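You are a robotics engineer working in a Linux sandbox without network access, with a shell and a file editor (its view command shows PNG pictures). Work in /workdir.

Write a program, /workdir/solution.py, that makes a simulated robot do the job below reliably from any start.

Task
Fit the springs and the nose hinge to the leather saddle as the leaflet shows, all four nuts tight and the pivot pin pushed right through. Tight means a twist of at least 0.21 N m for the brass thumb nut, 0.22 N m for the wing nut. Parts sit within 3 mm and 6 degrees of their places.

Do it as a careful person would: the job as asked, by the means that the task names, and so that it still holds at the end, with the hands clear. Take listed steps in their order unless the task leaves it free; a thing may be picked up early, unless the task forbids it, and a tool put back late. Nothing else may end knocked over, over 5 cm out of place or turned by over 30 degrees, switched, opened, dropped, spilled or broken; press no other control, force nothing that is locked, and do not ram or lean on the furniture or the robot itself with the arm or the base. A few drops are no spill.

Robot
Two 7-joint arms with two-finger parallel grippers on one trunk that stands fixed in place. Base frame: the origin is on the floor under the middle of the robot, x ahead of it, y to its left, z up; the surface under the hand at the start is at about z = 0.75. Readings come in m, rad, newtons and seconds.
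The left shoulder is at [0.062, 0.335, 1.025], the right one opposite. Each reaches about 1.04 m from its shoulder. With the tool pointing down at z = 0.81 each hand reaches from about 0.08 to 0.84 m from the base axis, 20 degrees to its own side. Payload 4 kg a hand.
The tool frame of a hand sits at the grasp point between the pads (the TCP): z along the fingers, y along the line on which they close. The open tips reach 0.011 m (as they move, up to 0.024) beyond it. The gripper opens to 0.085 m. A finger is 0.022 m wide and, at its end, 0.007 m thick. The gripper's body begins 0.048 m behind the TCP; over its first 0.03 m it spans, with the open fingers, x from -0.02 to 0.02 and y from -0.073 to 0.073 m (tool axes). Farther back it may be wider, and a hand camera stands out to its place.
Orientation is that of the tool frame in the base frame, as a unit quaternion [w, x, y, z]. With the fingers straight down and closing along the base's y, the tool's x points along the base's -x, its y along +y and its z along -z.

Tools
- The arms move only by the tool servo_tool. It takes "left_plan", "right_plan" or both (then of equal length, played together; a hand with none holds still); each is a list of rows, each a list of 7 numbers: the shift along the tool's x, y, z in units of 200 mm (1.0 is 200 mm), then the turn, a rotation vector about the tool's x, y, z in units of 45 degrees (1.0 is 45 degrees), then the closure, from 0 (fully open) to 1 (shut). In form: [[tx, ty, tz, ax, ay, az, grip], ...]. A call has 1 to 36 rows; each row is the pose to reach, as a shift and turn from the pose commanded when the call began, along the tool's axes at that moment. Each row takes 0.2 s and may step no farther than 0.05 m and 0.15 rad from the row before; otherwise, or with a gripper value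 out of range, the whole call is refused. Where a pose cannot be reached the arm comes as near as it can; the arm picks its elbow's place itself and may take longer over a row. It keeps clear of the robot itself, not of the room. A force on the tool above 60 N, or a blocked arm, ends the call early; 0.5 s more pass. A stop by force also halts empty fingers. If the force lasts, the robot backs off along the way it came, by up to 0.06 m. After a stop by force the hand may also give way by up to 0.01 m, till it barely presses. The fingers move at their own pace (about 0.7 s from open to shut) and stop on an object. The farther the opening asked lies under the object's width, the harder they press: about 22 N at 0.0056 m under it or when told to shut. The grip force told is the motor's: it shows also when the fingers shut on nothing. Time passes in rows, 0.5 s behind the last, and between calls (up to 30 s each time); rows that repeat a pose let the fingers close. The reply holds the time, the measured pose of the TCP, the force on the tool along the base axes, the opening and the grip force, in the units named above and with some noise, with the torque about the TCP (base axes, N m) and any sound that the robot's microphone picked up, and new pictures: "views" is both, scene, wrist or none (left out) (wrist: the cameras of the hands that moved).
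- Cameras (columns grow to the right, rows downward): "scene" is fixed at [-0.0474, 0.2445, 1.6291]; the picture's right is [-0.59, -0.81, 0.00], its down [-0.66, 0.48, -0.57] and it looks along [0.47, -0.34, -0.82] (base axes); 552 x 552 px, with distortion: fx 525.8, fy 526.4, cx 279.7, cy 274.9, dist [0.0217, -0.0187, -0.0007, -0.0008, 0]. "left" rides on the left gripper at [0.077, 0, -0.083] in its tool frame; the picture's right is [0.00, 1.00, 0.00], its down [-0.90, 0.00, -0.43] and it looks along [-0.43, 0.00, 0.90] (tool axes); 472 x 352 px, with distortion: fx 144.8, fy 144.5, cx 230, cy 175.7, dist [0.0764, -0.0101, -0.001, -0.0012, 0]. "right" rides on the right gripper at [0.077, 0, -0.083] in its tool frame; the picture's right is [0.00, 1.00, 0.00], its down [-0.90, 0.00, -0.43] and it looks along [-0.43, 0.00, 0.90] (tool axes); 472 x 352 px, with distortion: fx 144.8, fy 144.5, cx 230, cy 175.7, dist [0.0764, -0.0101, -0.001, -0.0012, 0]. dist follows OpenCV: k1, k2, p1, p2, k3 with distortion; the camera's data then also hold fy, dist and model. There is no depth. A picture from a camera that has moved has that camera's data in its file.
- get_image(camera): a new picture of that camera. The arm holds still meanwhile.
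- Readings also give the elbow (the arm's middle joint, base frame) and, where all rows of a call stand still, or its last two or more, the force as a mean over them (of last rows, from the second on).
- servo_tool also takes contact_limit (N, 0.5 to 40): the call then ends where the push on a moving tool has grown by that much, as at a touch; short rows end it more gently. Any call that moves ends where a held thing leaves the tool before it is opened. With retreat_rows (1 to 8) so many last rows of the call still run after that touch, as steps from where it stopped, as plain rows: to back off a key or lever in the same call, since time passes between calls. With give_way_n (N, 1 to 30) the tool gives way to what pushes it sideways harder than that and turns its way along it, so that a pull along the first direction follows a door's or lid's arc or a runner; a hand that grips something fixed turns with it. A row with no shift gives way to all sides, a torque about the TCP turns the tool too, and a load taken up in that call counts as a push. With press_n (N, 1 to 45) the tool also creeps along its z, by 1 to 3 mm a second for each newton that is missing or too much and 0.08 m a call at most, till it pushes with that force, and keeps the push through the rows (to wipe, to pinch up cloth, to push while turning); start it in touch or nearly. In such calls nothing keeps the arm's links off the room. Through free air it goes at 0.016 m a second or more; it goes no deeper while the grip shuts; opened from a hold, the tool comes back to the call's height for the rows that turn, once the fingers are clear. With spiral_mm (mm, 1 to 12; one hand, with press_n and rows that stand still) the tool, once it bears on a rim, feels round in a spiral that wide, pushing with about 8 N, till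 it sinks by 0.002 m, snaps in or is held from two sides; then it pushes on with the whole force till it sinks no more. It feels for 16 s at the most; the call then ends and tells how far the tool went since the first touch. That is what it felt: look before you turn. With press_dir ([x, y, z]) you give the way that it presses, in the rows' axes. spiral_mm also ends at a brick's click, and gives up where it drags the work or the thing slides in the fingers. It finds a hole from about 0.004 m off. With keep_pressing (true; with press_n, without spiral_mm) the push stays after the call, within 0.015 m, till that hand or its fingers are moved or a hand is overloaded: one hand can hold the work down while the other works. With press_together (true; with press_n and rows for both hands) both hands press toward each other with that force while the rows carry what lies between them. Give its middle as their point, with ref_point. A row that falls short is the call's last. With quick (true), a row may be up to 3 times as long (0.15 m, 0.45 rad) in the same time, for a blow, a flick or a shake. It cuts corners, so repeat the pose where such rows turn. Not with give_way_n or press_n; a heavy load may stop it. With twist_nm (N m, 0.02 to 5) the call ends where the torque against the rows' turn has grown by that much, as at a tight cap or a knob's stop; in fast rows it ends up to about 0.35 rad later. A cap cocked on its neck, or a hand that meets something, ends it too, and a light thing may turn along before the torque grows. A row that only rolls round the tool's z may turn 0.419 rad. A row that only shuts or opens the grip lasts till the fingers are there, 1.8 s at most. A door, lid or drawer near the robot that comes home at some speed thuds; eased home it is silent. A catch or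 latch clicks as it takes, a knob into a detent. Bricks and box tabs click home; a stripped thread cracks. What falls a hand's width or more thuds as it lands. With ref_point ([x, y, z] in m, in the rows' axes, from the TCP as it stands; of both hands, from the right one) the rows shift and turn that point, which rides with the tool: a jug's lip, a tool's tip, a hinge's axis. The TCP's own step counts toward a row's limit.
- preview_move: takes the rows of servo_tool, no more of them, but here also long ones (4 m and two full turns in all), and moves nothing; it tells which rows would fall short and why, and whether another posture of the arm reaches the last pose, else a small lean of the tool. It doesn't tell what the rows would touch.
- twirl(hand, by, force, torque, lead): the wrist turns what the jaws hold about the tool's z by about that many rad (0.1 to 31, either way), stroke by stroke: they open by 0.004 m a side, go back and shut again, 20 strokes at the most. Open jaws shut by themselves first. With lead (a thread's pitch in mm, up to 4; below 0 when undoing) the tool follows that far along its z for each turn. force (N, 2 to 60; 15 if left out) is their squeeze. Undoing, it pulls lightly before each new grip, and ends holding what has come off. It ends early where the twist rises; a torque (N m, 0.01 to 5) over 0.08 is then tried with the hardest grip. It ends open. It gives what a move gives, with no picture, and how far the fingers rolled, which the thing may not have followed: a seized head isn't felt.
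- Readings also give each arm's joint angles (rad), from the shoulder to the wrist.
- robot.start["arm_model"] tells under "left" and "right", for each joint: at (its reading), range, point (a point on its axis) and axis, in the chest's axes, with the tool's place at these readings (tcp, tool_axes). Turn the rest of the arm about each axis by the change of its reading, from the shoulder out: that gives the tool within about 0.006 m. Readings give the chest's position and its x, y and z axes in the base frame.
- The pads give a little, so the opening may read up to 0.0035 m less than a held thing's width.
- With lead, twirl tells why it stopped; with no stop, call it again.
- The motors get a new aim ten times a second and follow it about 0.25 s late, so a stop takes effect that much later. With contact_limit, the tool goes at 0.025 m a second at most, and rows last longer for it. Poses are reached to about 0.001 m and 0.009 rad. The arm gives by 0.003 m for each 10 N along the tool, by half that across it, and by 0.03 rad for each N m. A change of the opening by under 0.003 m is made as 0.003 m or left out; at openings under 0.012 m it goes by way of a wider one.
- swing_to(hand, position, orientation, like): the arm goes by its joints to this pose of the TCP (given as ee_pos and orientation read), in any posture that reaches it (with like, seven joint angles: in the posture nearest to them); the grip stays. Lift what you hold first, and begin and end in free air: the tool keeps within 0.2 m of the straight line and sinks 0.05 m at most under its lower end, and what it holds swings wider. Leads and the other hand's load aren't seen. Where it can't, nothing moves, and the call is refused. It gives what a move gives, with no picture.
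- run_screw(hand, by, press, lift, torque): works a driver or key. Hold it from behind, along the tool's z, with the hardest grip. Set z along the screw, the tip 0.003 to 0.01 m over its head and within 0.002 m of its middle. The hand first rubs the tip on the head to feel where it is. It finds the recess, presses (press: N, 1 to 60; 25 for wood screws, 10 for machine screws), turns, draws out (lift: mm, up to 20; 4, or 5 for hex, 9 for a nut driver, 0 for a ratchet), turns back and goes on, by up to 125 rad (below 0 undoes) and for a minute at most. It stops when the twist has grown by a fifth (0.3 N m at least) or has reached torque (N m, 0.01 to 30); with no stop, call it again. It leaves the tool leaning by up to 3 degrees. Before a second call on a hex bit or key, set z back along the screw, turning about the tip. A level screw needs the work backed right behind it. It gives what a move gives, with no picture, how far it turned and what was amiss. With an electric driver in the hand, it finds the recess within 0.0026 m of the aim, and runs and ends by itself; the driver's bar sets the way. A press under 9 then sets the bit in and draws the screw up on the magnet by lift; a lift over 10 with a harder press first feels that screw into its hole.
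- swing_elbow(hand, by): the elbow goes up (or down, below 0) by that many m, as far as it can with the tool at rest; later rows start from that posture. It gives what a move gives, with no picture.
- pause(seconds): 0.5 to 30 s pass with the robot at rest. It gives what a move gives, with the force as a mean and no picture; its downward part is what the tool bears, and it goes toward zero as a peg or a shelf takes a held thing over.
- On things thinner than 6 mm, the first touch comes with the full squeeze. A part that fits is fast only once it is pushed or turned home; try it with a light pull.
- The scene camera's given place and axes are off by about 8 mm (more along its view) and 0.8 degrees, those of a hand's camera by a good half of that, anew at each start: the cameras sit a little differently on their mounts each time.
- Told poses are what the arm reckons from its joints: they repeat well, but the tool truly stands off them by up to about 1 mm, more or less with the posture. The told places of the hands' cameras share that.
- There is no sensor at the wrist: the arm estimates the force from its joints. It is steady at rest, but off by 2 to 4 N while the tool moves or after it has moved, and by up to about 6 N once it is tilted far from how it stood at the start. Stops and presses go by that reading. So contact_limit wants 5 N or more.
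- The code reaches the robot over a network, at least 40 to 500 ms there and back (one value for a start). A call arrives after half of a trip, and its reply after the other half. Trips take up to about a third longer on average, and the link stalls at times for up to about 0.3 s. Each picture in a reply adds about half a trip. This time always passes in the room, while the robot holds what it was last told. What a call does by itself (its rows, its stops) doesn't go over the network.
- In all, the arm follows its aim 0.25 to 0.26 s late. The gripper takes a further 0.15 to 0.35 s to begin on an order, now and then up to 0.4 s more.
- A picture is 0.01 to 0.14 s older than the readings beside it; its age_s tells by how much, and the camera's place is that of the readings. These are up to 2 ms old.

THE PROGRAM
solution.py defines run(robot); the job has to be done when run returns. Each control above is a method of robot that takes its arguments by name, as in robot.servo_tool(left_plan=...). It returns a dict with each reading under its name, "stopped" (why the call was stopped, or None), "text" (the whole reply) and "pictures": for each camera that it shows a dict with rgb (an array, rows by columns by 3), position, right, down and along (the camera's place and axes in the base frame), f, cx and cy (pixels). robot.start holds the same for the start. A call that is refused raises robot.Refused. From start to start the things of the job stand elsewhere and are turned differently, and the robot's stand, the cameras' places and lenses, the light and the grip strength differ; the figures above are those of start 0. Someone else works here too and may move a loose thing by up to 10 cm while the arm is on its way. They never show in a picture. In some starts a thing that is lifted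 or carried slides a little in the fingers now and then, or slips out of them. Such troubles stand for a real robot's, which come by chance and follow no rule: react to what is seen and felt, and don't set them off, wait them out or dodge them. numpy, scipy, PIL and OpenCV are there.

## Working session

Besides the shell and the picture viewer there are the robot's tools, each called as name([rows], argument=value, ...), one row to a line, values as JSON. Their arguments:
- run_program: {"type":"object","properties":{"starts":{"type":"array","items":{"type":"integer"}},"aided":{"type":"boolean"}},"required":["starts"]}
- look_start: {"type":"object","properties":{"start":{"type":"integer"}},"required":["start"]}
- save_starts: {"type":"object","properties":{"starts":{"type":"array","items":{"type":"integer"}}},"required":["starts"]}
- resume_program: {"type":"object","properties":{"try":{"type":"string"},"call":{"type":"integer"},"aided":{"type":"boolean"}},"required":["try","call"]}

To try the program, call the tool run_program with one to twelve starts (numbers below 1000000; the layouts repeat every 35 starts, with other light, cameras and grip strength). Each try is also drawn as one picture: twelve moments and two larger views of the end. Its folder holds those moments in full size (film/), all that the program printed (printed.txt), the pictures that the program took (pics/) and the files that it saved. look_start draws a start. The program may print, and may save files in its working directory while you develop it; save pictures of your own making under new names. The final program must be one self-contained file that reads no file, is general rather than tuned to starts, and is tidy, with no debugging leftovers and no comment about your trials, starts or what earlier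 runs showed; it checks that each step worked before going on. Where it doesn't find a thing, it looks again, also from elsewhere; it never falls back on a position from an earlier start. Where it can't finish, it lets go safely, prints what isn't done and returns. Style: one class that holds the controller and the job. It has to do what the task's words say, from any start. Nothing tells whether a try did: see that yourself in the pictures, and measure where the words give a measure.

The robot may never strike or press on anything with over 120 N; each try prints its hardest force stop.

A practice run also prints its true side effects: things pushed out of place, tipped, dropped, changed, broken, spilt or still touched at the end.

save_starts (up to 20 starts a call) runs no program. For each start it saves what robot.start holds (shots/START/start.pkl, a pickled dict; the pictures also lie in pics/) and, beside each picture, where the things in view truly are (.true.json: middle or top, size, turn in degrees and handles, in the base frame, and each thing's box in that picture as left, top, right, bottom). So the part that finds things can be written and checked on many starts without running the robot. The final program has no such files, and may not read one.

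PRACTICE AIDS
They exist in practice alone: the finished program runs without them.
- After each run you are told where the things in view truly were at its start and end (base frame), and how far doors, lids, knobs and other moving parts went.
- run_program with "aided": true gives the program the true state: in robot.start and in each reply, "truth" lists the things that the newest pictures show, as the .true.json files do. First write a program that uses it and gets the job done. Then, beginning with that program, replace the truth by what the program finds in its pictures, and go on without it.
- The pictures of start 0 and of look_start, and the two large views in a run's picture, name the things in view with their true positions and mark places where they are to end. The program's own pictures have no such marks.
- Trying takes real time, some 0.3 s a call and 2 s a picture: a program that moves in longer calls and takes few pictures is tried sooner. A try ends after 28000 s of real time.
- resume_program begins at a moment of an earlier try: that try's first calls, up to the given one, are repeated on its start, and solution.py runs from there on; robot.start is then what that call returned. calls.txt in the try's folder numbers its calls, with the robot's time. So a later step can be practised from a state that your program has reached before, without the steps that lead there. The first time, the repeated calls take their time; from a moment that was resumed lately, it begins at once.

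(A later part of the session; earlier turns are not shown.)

View /workdir/v/a.png

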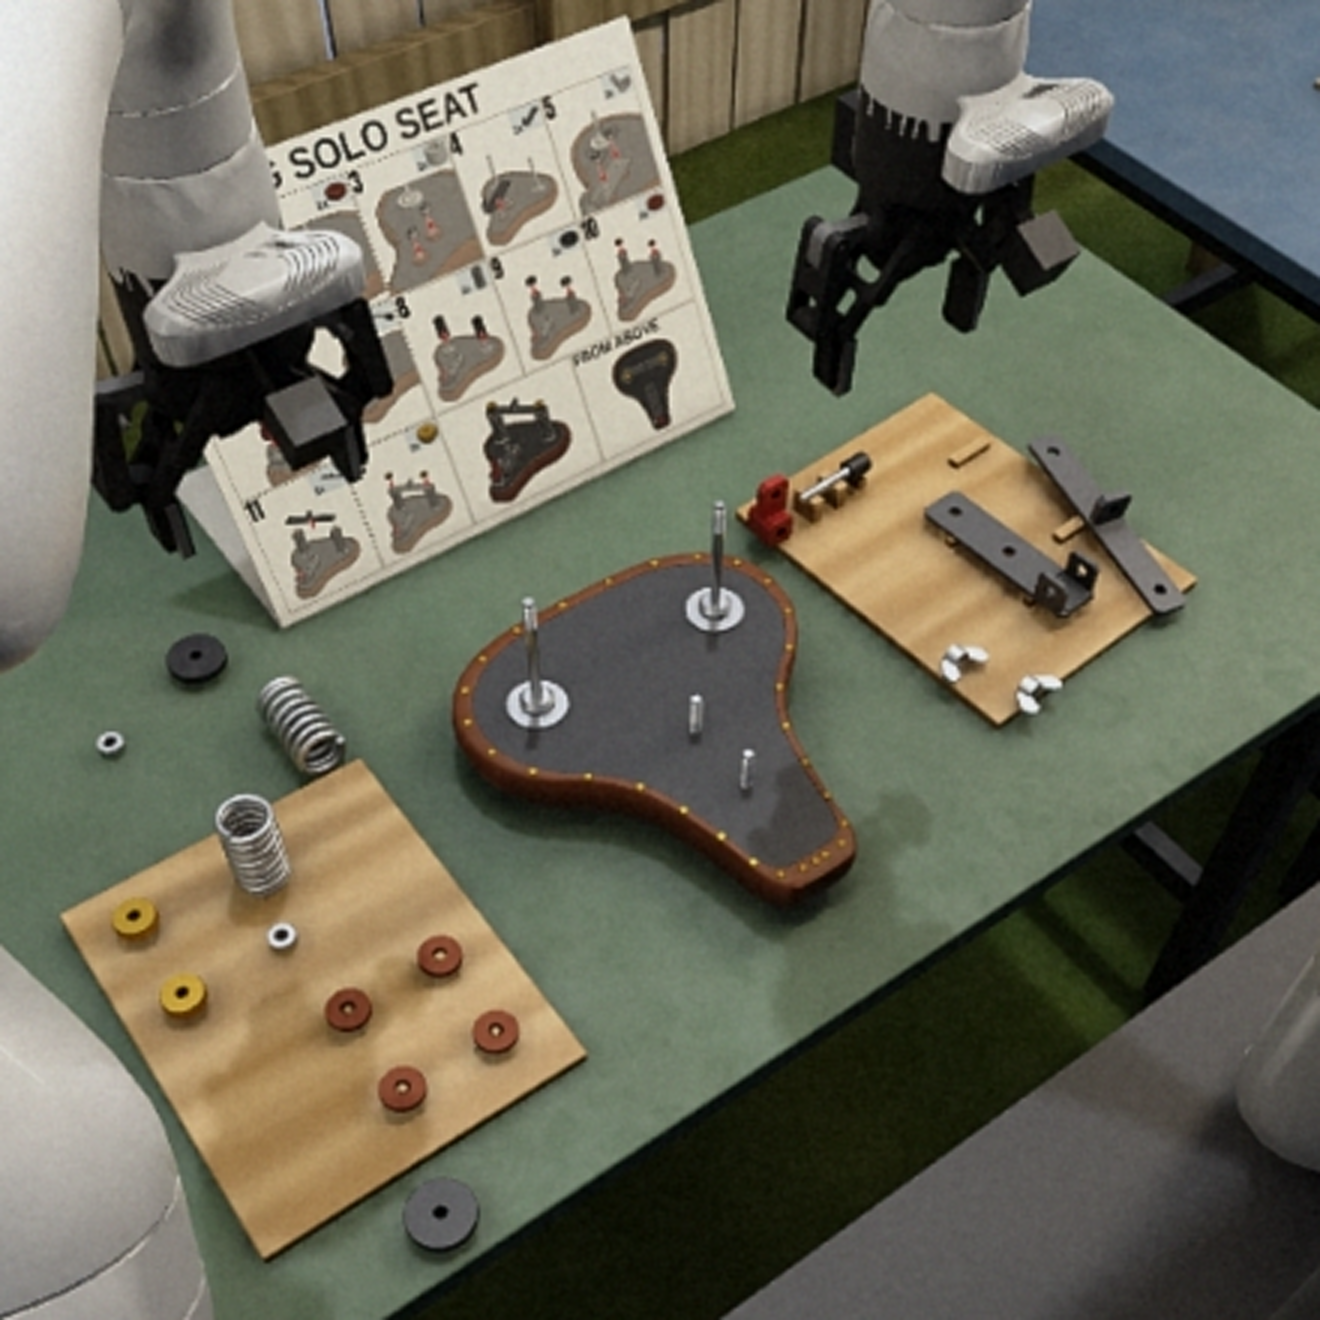

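View /workdir/v/m0.png

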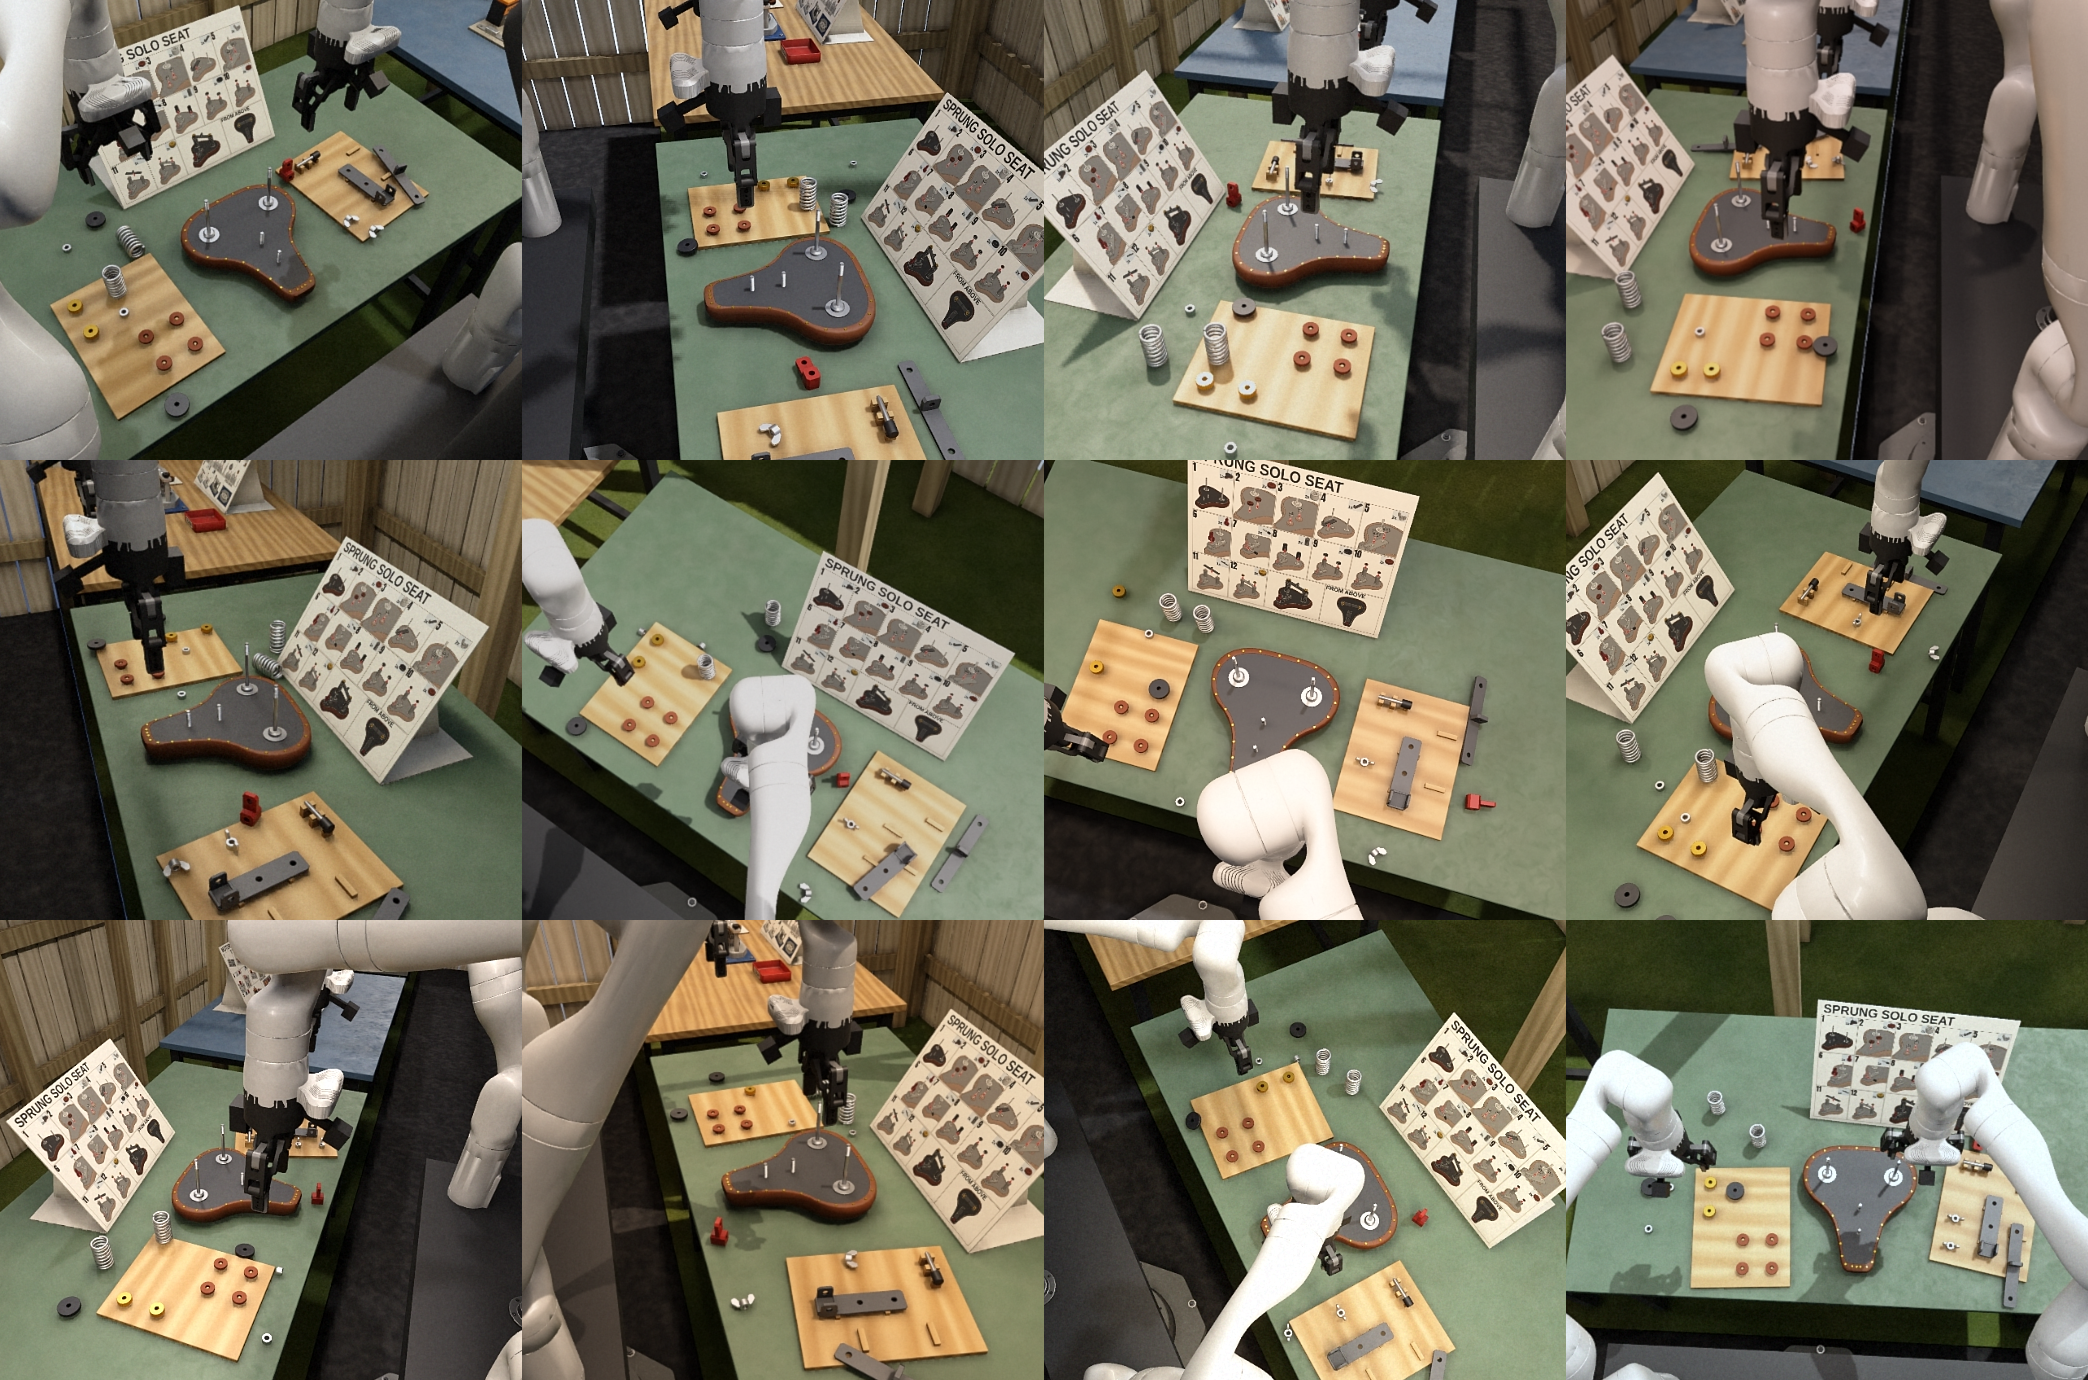

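View /workdir/v/m1.png

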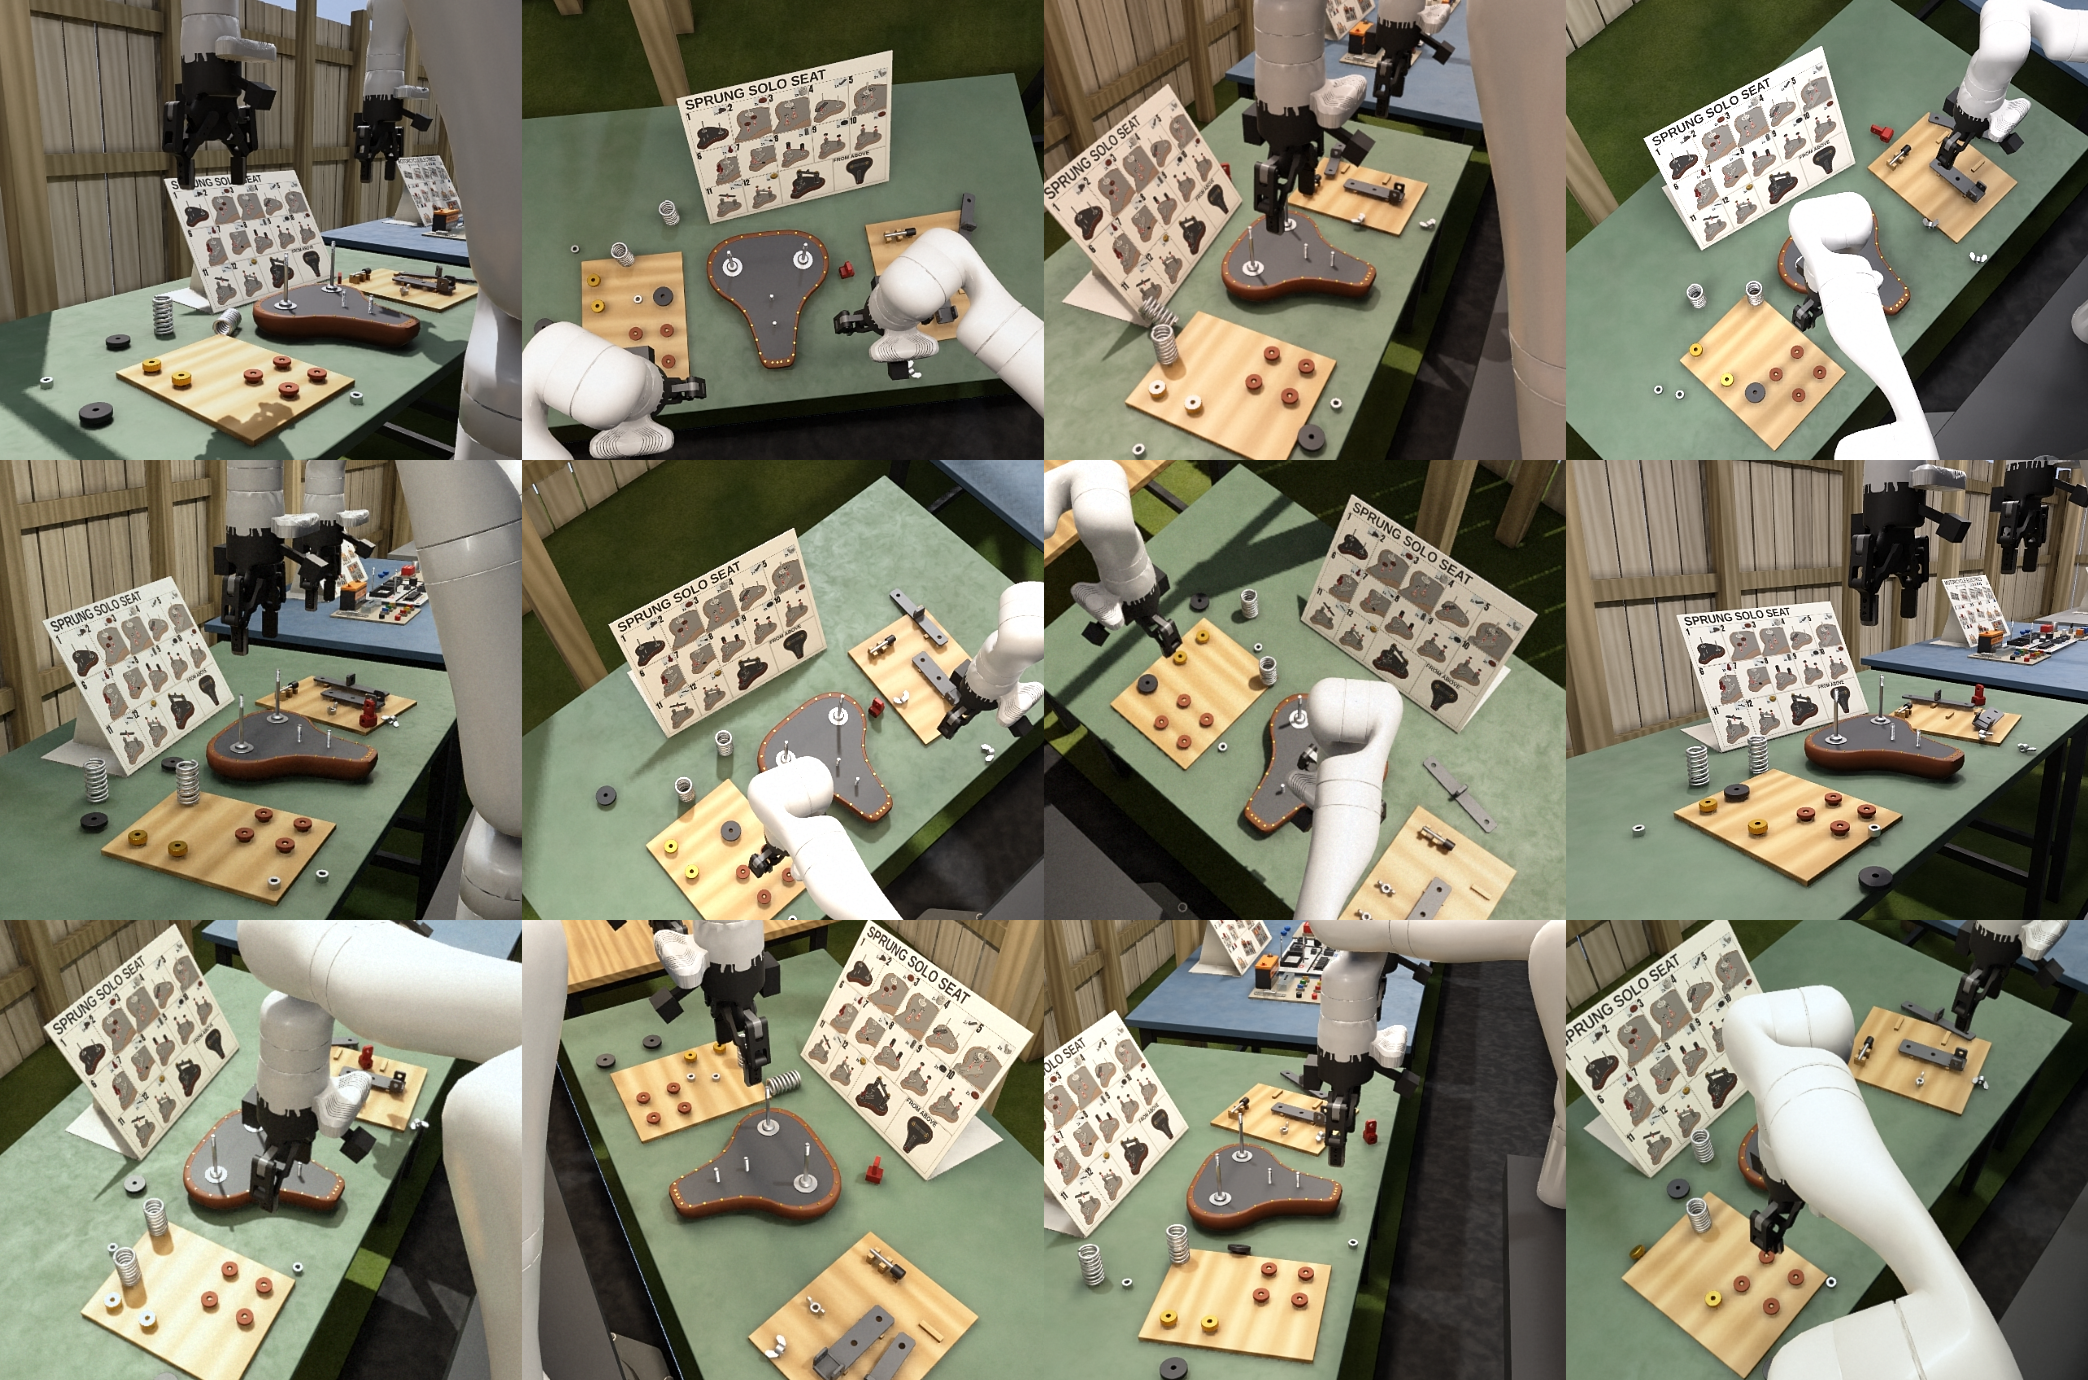

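View /workdir/v/m2.png

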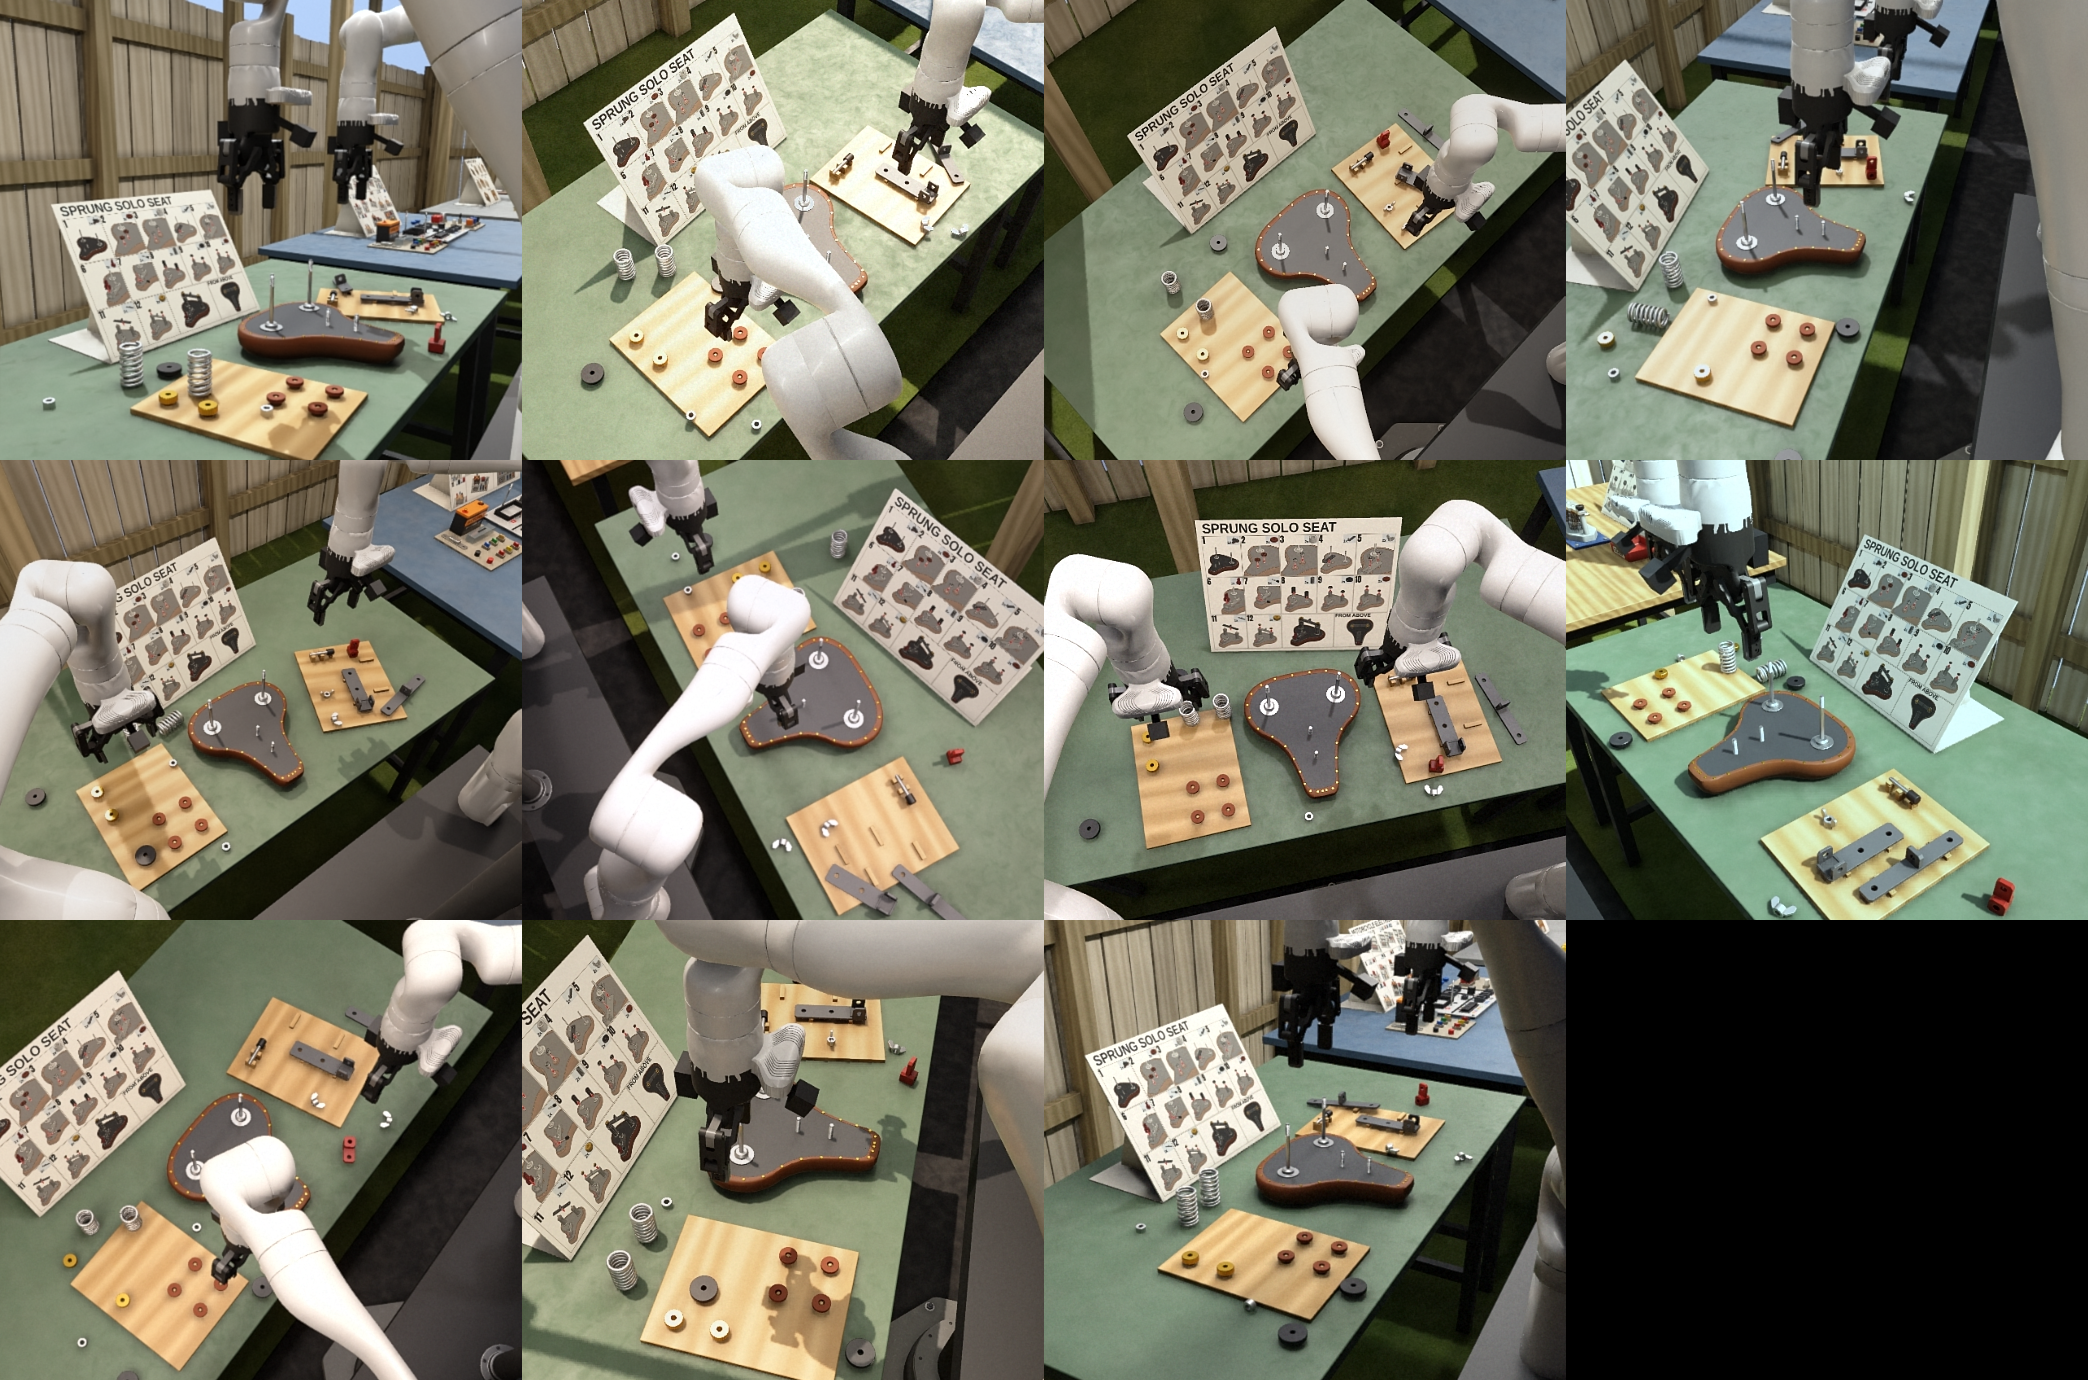

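```bash
cd /workdir && cat > truth.py <<'E'
import json,glob,collections
def things(s):
    out=[]
    for f in glob.glob(f'shots/{s}/pics/*.true.json'):
        for t in json.load(open(f))['things']:
            if not any(o['name']==t['name'] and o.get('centre')==t.get('centre') for o in out): out.append(t)
    return out
if __name__=='__main__':
    by=collections.defaultdict(list)
    for s in range(35):
        for t in things(s): by[t['name']].append((s,t))
    for n,l in by.items():
        print(n,len(l),set(tuple(t['size']) for s,t in l), set(k for s,t in l for k in t))
        print('  x',min(t['centre'][0] for s,t in l),max(t['centre'][0] for s,t in l),' y',min(t['centre'][1] for s,t in l),max(t['centre'][1] for s,t in l))
        c=collections.defaultdict(list)
        for s,t in l: c[(t['tilt'],t['centre'][2])].append(s)
        for k in sorted(c): print('    tilt,z',k,c[k] if len(c[k])<14 else len(c[k]))
E
python3 truth.py
```

```text
coil spring 70 {(0.038, 0.038, 0.068)} {'name', 'tilt', 'size', 'yaw', 'centre', 'foot_top_z', 'box'}
  x 0.54 0.87  y 0.008 0.309
    tilt,z (0, 0.784) 38
    tilt,z (0, 0.794) 23
    tilt,z (56, 0.784) [14]
    tilt,z (90, 0.768) [12, 27, 31]
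    tilt,z (90, 0.769) [0, 4, 9, 21, 28]
spring cup 70 {(0.042, 0.042, 0.014)} {'name', 'tilt', 'size', 'yaw', 'centre', 'foot_top_z', 'box'}
  x 0.299 0.854  y -0.055 0.535
    tilt,z (0, 0.757) 51
    tilt,z (0, 0.767) [2, 3, 4, 6, 11, 13, 15, 17, 18, 19, 28, 29, 33]
    tilt,z (8, 0.758) [14]
    tilt,z (9, 0.758) [1, 8]
    tilt,z (10, 0.759) [25]
    tilt,z (33, 0.762) [10]
    tilt,z (34, 0.762) [22]
thick leather washer 140 {(0.028, 0.028, 0.006)} {'name', 'tilt', 'size', 'yaw', 'centre', 'foot_top_z', 'box'}
  x 0.335 0.59  y 0.042 0.331
    tilt,z (0, 0.77) 140
spring cross bar 35 {(0.188, 0.028, 0.032)} {'name', 'tilt', 'size', 'yaw', 'centre', 'foot_top_z', 'box'}
  x 0.372 0.759  y -0.656 -0.288
    tilt,z (0, 0.766) [1, 5, 7, 18, 26, 30, 32, 33]
    tilt,z (0, 0.776) [20]
    tilt,z (0, 0.784) [16, 19, 31]
    tilt,z (4, 0.772) [10, 29]
    tilt,z (5, 0.771) [22]
    tilt,z (5, 0.773) [27]
    tilt,z (5, 0.774) [3]
    tilt,z (5, 0.779) [11]
    tilt,z (5, 0.783) [0, 21]
    tilt,z (6, 0.771) [4]
    tilt,z (6, 0.772) [25]
    tilt,z (6, 0.773) [9]
    tilt,z (6, 0.774) [28]
    tilt,z (6, 0.776) [14]
    tilt,z (7, 0.772) [15]
    tilt,z (7, 0.775) [12]
    tilt,z (7, 0.779) [17]
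    tilt,z (7, 0.78) [34]
    tilt,z (8, 0.775) [8]
    tilt,z (11, 0.773) [23]
    tilt,z (12, 0.781) [13]
    tilt,z (18, 0.777) [24]
    tilt,z (24, 0.77) [2]
    tilt,z (25, 0.77) [6]
hinge spacer 70 {(0.018, 0.018, 0.011)} {'name', 'tilt', 'size', 'yaw', 'centre', 'foot_top_z', 'box'}
  x 0.305 0.807  y -0.068 0.456
    tilt,z (0, 0.755) 46
    tilt,z (0, 0.765) 17
    tilt,z (90, 0.758) [5, 5, 8, 10, 31, 34]
    tilt,z (180, 0.755) [18]
nose hinge 35 {(0.038, 0.145, 0.028)} {'name', 'tilt', 'size', 'yaw', 'centre', 'foot_top_z', 'box'}
  x 0.444 0.635  y -0.537 -0.257
    tilt,z (0, 0.774) [29]
    tilt,z (0, 0.782) 33
    tilt,z (20, 0.78) [19]
pivot block 35 {(0.027, 0.024, 0.054)} {'name', 'tilt', 'size', 'yaw', 'centre', 'foot_top_z', 'box'}
  x 0.301 0.84  y -0.588 -0.108
    tilt,z (0, 0.777) 21
    tilt,z (0, 0.787) [0, 4, 16, 20, 26, 27, 28, 30]
    tilt,z (65, 0.774) [11]
    tilt,z (90, 0.762) [6, 15, 18]
    tilt,z (90, 0.763) [1, 32]
pivot pin 35 {(0.068, 0.017, 0.017)} {'name', 'tilt', 'size', 'yaw', 'centre', 'foot_top_z', 'box'}
  x 0.577 0.779  y -0.475 -0.199
    tilt,z (0, 0.78) 35
brass thumb nut 70 {(0.028, 0.028, 0.015)} {'name', 'tilt', 'size', 'yaw', 'centre', 'foot_top_z', 'box'}
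  x 0.462 0.836  y 0.19 0.423
    tilt,z (0, 0.757) [6, 9, 27, 31, 32]
    tilt,z (0, 0.767) 64
    tilt,z (42, 0.761) [23]
```

```bash
cd /workdir && cat > cam.py <<'E'
import numpy as np, cv2, json
class Cam:
    def __init__(s,p):
        s.p=np.array(p['position'],float); s.R=np.array([p['right'],p['down'],p['along']],float)
        s.K=np.array([[p['f'],0,p['cx']],[0,p.get('fy',p['f']),p['cy']],[0,0,1]]); s.d=np.array(p.get('dist',[0]*5),float)
        s.rgb=p.get('rgb')
    def ray(s,uv):
        uv=np.array(uv,float).reshape(-1,1,2)
        n=cv2.undistortPointsIter(uv,s.K,s.d,None,None,(3,50,1e-9)).reshape(-1,2)
        r=np.c_[n,np.ones(len(n))]@s.R
        return r/np.linalg.norm(r,axis=1,keepdims=True)
    def at(s,uv,z):
        r=s.ray(uv); return s.p+r*((z-s.p[2])/r[:,2:3])
    def proj(s,P):
        c=(np.array(P,float).reshape(-1,3)-s.p)@s.R.T
        x,y=c[:,0]/c[:,2],c[:,1]/c[:,2]; r2=x*x+y*y; k1,k2,p1,p2,k3=s.d
        g=1+k1*r2+k2*r2*r2+k3*r2**3
        return np.c_[s.K[0,0]*(x*g+2*p1*x*y+p2*(r2+2*x*x))+s.K[0,2], s.K[1,1]*(y*g+p1*(r2+2*y*y)+2*p2*x*y)+s.K[1,2]]
def load(path):
    p=json.load(open(path.replace('.png','.json'))); p['rgb']=cv2.imread(path)[:,:,::-1].copy(); return Cam(p)
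E
python3 -c "
from cam import *
import cv2, scipy
print(cv2.__version__, scipy.__version__, np.__version__)
c=load('shots/0/pics/000_scene.png')
print(c.at([[153,209],[305,136]],0.75))
for z in (0.95,1.0,1.05): print(c.at([[269,5]],z))
for z in (0.78,0.79,0.8):print(c.at(np.array([[538,705],[715,610],[695,733],[746,786]])/3+[60,0],z))
"; pip list 2>/dev/null; which gcc g++ cc clang; python3 - <<'E'
import pickle
for s in range(35):
    d=pickle.load(open(f'/workdir/shots/{s}/start.pkl','rb'))
    p=d['pictures']
    print(s,d['left_ee_pos'],d['right_ee_pos'],d['left_orientation'],d['chest position'],p['left']['f'],p['left']['rgb'].shape,p['left']['dist'][:2],p['scene']['f'],p['scene']['position'])
E
```

```text
4.12.0 1.16.1 2.3.5
[[ 0.76400351  0.00606566  0.75      ]
 [ 0.75863324 -0.41787688  0.75      ]]
[[ 1.00611989 -0.48695346  0.95      ]]
[[ 0.92855253 -0.43309884  1.        ]]
[[ 0.85098517 -0.37924422  1.05      ]]
[[ 0.56682538 -0.09679037  0.78      ]
 [ 0.56569146 -0.24998453  0.78      ]
 [ 0.48304179 -0.17030456  0.78      ]
 [ 0.42682055 -0.17098741  0.78      ]]
[[ 0.55959153 -0.09277094  0.79      ]
 [ 0.55847097 -0.2441609   0.79      ]
 [ 0.47679468 -0.16541933  0.79      ]
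 [ 0.42123557 -0.16609414  0.79      ]]
[[ 0.55235769 -0.0887515   0.8       ]
 [ 0.55125049 -0.23833727  0.8       ]
 [ 0.47054757 -0.1605341   0.8       ]
 [ 0.41565059 -0.16120087  0.8       ]]
0 [0.5404, 0.0567, 1.0798] [0.4602, -0.2898, 1.0675] [0.0, 0.0, 1.0, 0.0] [-0.0, -0.0001, 1.0248] 144.8 (352, 472, 3) [ 0.0764 -0.0101] 525.8 [-0.0474  0.2445  1.6291]
1 [0.4676, 0.2775, 1.0666] [0.4504, -0.0918, 1.068] [0.0, 0.001, 1.0, 0.001] [0.0001, -0.0001, 1.0249] 144.8 (352, 472, 3) [ 0.0764 -0.0101] 575.5 [ 0.3785 -0.7439  1.4901]
2 [0.4269, 0.1704, 1.0778] [0.4181, -0.1918, 1.0822] [0.001, 0.001, 1.0, 0.001] [0.0, -0.0, 1.0247] 144.8 (352, 472, 3) [ 0.0764 -0.0101] 546.6 [0.3039 0.7495 1.452 ]
3 [0.4159, 0.1963, 1.0949] [0.418, -0.1922, 1.0709] [0.001, 0.001, 1.0, 0.0] [0.0, 0.0001, 1.0248] 144.8 (352, 472, 3) [ 0.0764 -0.0101] 542.2 [0.3069 0.7361 1.5159]
4 [0.4353, 0.3258, 1.063] [0.4406, -0.1305, 1.0532] [0.001, 0.0, 1.0, 0.0] [-0.0002, -0.0, 1.0249] 144.8 (352, 472, 3) [ 0.0764 -0.0101] 605.4 [ 0.3332 -0.8345  1.4403]
5 [0.419, 0.1889, 1.113] [0.431, -0.1598, 1.0831] [0.0, 0.0, 1.0, 0.0] [0.0, 0.0, 1.0248] 144.8 (352, 472, 3) [ 0.0764 -0.0101] 682.1 [ 0.1747 -0.3457  2.1683]
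6 [0.4484, 0.1038, 1.0769] [0.4038, -0.219, 1.0997] [0.0, 0.001, 1.0, 0.0] [-0.0001, -0.0001, 1.0248] 144.8 (352, 472, 3) [ 0.0764 -0.0101] 558.7 [ 0.3601 -0.2535  1.8608]
7 [0.4699, 0.2724, 1.0052] [0.5053, -0.1996, 1.0225] [0.0, 0.0, 1.0, 0.001] [-0.0001, 0.0002, 1.025] 144.8 (352, 472, 3) [ 0.0764 -0.0101] 737.6 [0.1573 0.7047 1.9338]
8 [0.4201, 0.1861, 1.0745] [0.4829, -0.2501, 1.0748] [0.0, 0.0, 1.0, 0.0] [0.0001, 0.0001, 1.0248] 144.8 (352, 472, 3) [ 0.0764 -0.0101] 450.4 [0.2903 0.6645 1.4693]
9 [0.4582, 0.2914, 1.1014] [0.5247, -0.1398, 1.0254] [0.0, 0.001, 1.0, 0.0] [0.0, -0.0002, 1.0249] 144.8 (352, 472, 3) [ 0.0764 -0.0101] 562.5 [ 0.2279 -0.8531  1.493 ]
10 [0.5144, 0.1755, 1.0403] [0.4824, -0.2505, 1.0465] [0.0, 0.0, 1.0, 0.0] [0.0001, -0.0003, 1.0247] 144.8 (352, 472, 3) [ 0.0764 -0.0101] 687.3 [ 0.2767 -0.5554  2.2214]
11 [0.467, 0.2778, 1.0689] [0.5191, -0.1602, 1.0401] [0.0, 0.0, 1.0, 0.0] [0.0001, -0.0002, 1.0245] 144.8 (352, 472, 3) [ 0.0764 -0.0101] 631.4 [0.0873 0.0224 2.1581]
12 [0.4825, 0.2501, 1.0467] [0.5002, -0.2126, 1.0251] [0.0, 0.0, 1.0, 0.0] [0.0001, 0.0, 1.0248] 144.8 (352, 472, 3) [ 0.0764 -0.0101] 536.4 [-0.0389  0.7444  1.1018]
13 [0.43, 0.1627, 1.1097] [0.512, -0.1815, 1.0191] [0.0, 0.0, 1.0, 0.0] [0.0001, -0.0, 1.025] 144.8 (352, 472, 3) [ 0.0764 -0.0101] 545.0 [0.3613 0.0074 1.892 ]
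14 [0.446, 0.1127, 1.099] [0.4464, -0.3102, 1.054] [0.0, 0.0, 1.0, 0.0] [0.0001, 0.0, 1.025] 144.8 (352, 472, 3) [ 0.0764 -0.0101] 537.5 [0.2051 0.6207 1.5038]
15 [0.4454, 0.1148, 1.0838] [0.4649, -0.2811, 1.0822] [0.0, 0.0, 1.0, 0.0] [-0.0, -0.0001, 1.0249] 144.8 (352, 472, 3) [ 0.0764 -0.0101] 690.6 [0.192  0.4081 2.1981]
16 [0.4403, 0.1331, 1.0565] [0.509, -0.2839, 1.0148] [0.0, 0.0, 1.0, 0.0] [0.0, -0.0, 1.0248] 144.8 (352, 472, 3) [ 0.0764 -0.0101] 737.6 [0.0132 1.0172 1.3356]
17 [0.4775, 0.2604, 1.0145] [0.4423, -0.1255, 1.0376] [0.0, -0.001, 1.0, 0.0] [-0.0001, 0.0001, 1.0248] 144.8 (352, 472, 3) [ 0.0764 -0.0101] 680.1 [0.2899 0.4366 2.1234]
18 [0.4499, 0.0946, 1.1082] [0.4445, -0.3131, 1.0859] [0.0, 0.0, 1.0, 0.0] [0.0001, 0.0001, 1.0249] 144.8 (352, 472, 3) [ 0.0764 -0.0101] 737.6 [ 0.1414 -0.4917  2.145 ]
19 [0.4489, 0.1005, 1.0633] [0.4063, -0.2153, 1.1111] [0.001, 0.0, 1.0, 0.0] [0.0001, 0.0, 1.0247] 144.8 (352, 472, 3) [ 0.0764 -0.0101] 520.1 [0.0736 0.6719 1.139 ]
20 [0.4478, 0.1038, 1.0499] [0.5504, -0.4571, 1.0105] [0.0, 0.0, 1.0, 0.0] [-0.0, 0.0, 1.025] 144.8 (352, 472, 3) [ 0.0764 -0.0101] 567.0 [0.2636 0.5365 1.5852]
21 [0.4784, 0.2572, 1.0428] [0.4515, -0.0871, 1.1075] [0.0, 0.0, 1.0, 0.0] [0.0001, -0.0002, 1.0248] 144.8 (352, 472, 3) [ 0.0764 -0.0101] 591.6 [ 0.2234 -0.6689  1.6106]
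22 [0.4505, 0.0929, 1.0762] [0.4618, -0.2869, 1.0897] [0.0, 0.0, 1.0, 0.0] [0.0001, 0.0001, 1.0247] 144.8 (352, 472, 3) [ 0.0764 -0.0101] 724.5 [0.3199 0.9528 1.6136]
23 [0.4415, 0.1288, 1.0458] [0.4434, -0.3148, 1.0745] [0.0, 0.0, 1.0, 0.0] [0.0001, -0.0001, 1.0247] 144.8 (352, 472, 3) [ 0.0764 -0.0101] 591.4 [0.2037 0.4009 1.7068]
24 [0.5054, 0.1986, 1.0388] [0.5114, -0.1838, 1.0193] [0.001, 0.0, 1.0, 0.0] [0.0001, -0.0001, 1.0247] 144.8 (352, 472, 3) [ 0.0764 -0.0101] 580.1 [0.0473 0.917  1.1283]
25 [0.4977, 0.2179, 1.0196] [0.5015, -0.2101, 1.0466] [0.0, 0.0, 1.0, 0.0] [-0.0001, 0.0, 1.0249] 144.8 (352, 472, 3) [ 0.0764 -0.0101] 732.6 [0.0747 0.5998 1.9699]
26 [0.4407, 0.1335, 1.0505] [0.4818, -0.2512, 1.0204] [0.001, 0.0, 1.0, -0.001] [0.0001, 0.0, 1.0248] 144.8 (352, 472, 3) [ 0.0764 -0.0101] 624.0 [0.3013 0.334  2.158 ]
27 [0.4509, 0.0913, 1.0816] [0.4497, -0.3058, 1.0377] [0.0, 0.0, 1.0, 0.0] [-0.0001, -0.0001, 1.0248] 144.8 (352, 472, 3) [ 0.0764 -0.0101] 556.0 [0.2557 0.6872 1.5074]
28 [0.472, 0.2697, 1.0194] [0.4923, -0.2298, 1.0455] [0.0, 0.0, 1.0, 0.0] [-0.0002, -0.0001, 1.0248] 144.8 (352, 472, 3) [ 0.0764 -0.0101] 458.6 [-0.0186  0.3756  1.6809]
29 [0.4356, 0.1478, 1.0841] [0.4279, -0.1688, 1.0727] [0.0, 0.0, 1.0, 0.0] [-0.0001, 0.0001, 1.0247] 144.8 (352, 472, 3) [ 0.0764 -0.0101] 711.9 [ 0.2384 -0.556   2.1966]
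30 [0.4669, 0.2786, 1.0608] [0.4477, -0.1047, 1.065] [0.0, 0.0, 1.0, 0.0] [-0.0001, -0.0, 1.0246] 144.8 (352, 472, 3) [ 0.0764 -0.0101] 526.0 [0.0789 0.1461 1.8547]
31 [0.5198, 0.1586, 1.0119] [0.417, -0.1951, 1.0923] [0.0, 0.0, 1.0, 0.0] [0.0, 0.0001, 1.0249] 144.8 (352, 472, 3) [ 0.0764 -0.0101] 564.7 [ 0.0972 -0.766   1.4392]
32 [0.4202, 0.1861, 1.1113] [0.4165, -0.1944, 1.0917] [-0.001, -0.002, 1.0, 0.0] [-0.0001, -0.0001, 1.0248] 144.8 (352, 472, 3) [ 0.0764 -0.0101] 723.9 [0.2451 0.4085 2.1734]
33 [0.5155, 0.1713, 1.0363] [0.4292, -0.1648, 1.0648] [-0.001, 0.001, 1.0, 0.0] [-0.0002, 0.0001, 1.0248] 144.8 (352, 472, 3) [ 0.0764 -0.0101] 642.9 [0.3631 0.6374 1.6236]
34 [0.4729, 0.2679, 1.1025] [0.4439, -0.121, 1.0491] [0.0, 0.0, 1.0, 0.0] [0.0002, 0.0003, 1.0247] 144.8 (352, 472, 3) [ 0.0764 -0.0101] 737.6 [-0.0127  1.1939  1.4363]which: no gcc in (/usr/local/sbin:/usr/local/bin:/usr/sbin:/usr/bin:/sbin:/bin)
which: no g++ in (/usr/local/sbin:/usr/local/bin:/usr/sbin:/usr/bin:/sbin:/bin)
which: no cc in (/usr/local/sbin:/usr/local/bin:/usr/sbin:/usr/bin:/sbin:/bin)
which: no clang in (/usr/local/sbin:/usr/local/bin:/usr/sbin:/usr/bin:/sbin:/bin)
```

```bash
cd /workdir
cat > lib0.py <<'E'
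import numpy as np, cv2, pickle
from scipy.spatial.transform import Rotation as Rot
DOWN=np.diag([-1.,1,-1])
def rz(a): return Rot.from_rotvec([0,0,a]).as_matrix()
def ry(a): return Rot.from_rotvec([0,a,0]).as_matrix()
def rx(a): return Rot.from_rotvec([a,0,0]).as_matrix()
D=np.pi/180
class B:
    def __init__(s,robot):
        s.r=robot; s.last=robot.start; s.grip={h:1-s.last[h+'_grip_width']/0.085 for h in('left','right')}
        s.cmd={h:s.pose(h) for h in ('left','right')}
    def pose(s,h):
        q=s.last[h+'_orientation']; return np.array(s.last[h+'_ee_pos']),Rot.from_quat([q[1],q[2],q[3],q[0]]).as_matrix()
    def go(s,h,p,R=None,grip=None,views='none',step=0.045,**kw):
        p0,R0=s.pose(h)
        if R is None: R=R0
        if grip is not None: s.grip[h]=grip
        g=float(np.clip(s.grip[h],0,1))
        d=R0.T@(np.array(p)-p0); w=Rot.from_matrix(R0.T@R).as_rotvec()
        n=int(max(1,np.ceil(np.linalg.norm(d)/step),np.ceil(np.linalg.norm(w)/0.14)))
        rows=[list(d*i/n/0.2)+list(w*i/n/(np.pi/4))+[g] for i in range(1,n+1)]
        s.last=s.r.servo_tool(**{h+'_plan':[[float(x) for x in r] for r in rows]},views=views,**kw)
        p1,R1=s.pose(h)
        print(h,'go',np.round(p,4),'err mm',np.round((p1-p)*1e3,1),'deg',np.round(Rot.from_matrix(R1@R.T).as_rotvec()/D,2),s.last['stopped'],'F',s.last[h+'_contact_force'],'w',s.last[h+'_grip_width'],'t',s.last['clock'])
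        return s.last
E
cat lib0.py > solution.py; cat >> solution.py <<'E'
def run(robot):
    b=B(robot)
    print(robot.start.get('truth'))
    b.go('left',[0.45,0.35,1.05],DOWN)
    n=np.array([-0.866,0,0.5]); up=np.array([0.5,0,0.866])
    R=ry(-55*D)@DOWN
    b.go('right',[0.68,-0.2,1.05],R)
    for s_ in (0.17,0.09,0.01):
        for y in (-0.05,-0.13,-0.21,-0.29,-0.37):
            cam=np.array([0.76,y,0.75])+up*(s_+0.03)+n*0.135
            r=b.go('right',cam-R@np.array([0.077,0,-0.083]),R,views='wrist')
    print(r['text']); print(r.keys()); print(r.get('truth'))
    b.go('right',[0.6,-0.2,1.05],DOWN)
    r=b.go('right',[0.5,-0.17,0.92],DOWN,views='wrist'); print(r.get('truth'))
    r=b.go('right',[0.48,-0.42,0.84],DOWN,views='wrist'); print(r.get('truth'))
    r=b.go('right',[0.66,-0.40,0.85],DOWN,views='wrist')
E
```

```text
(no output)
```

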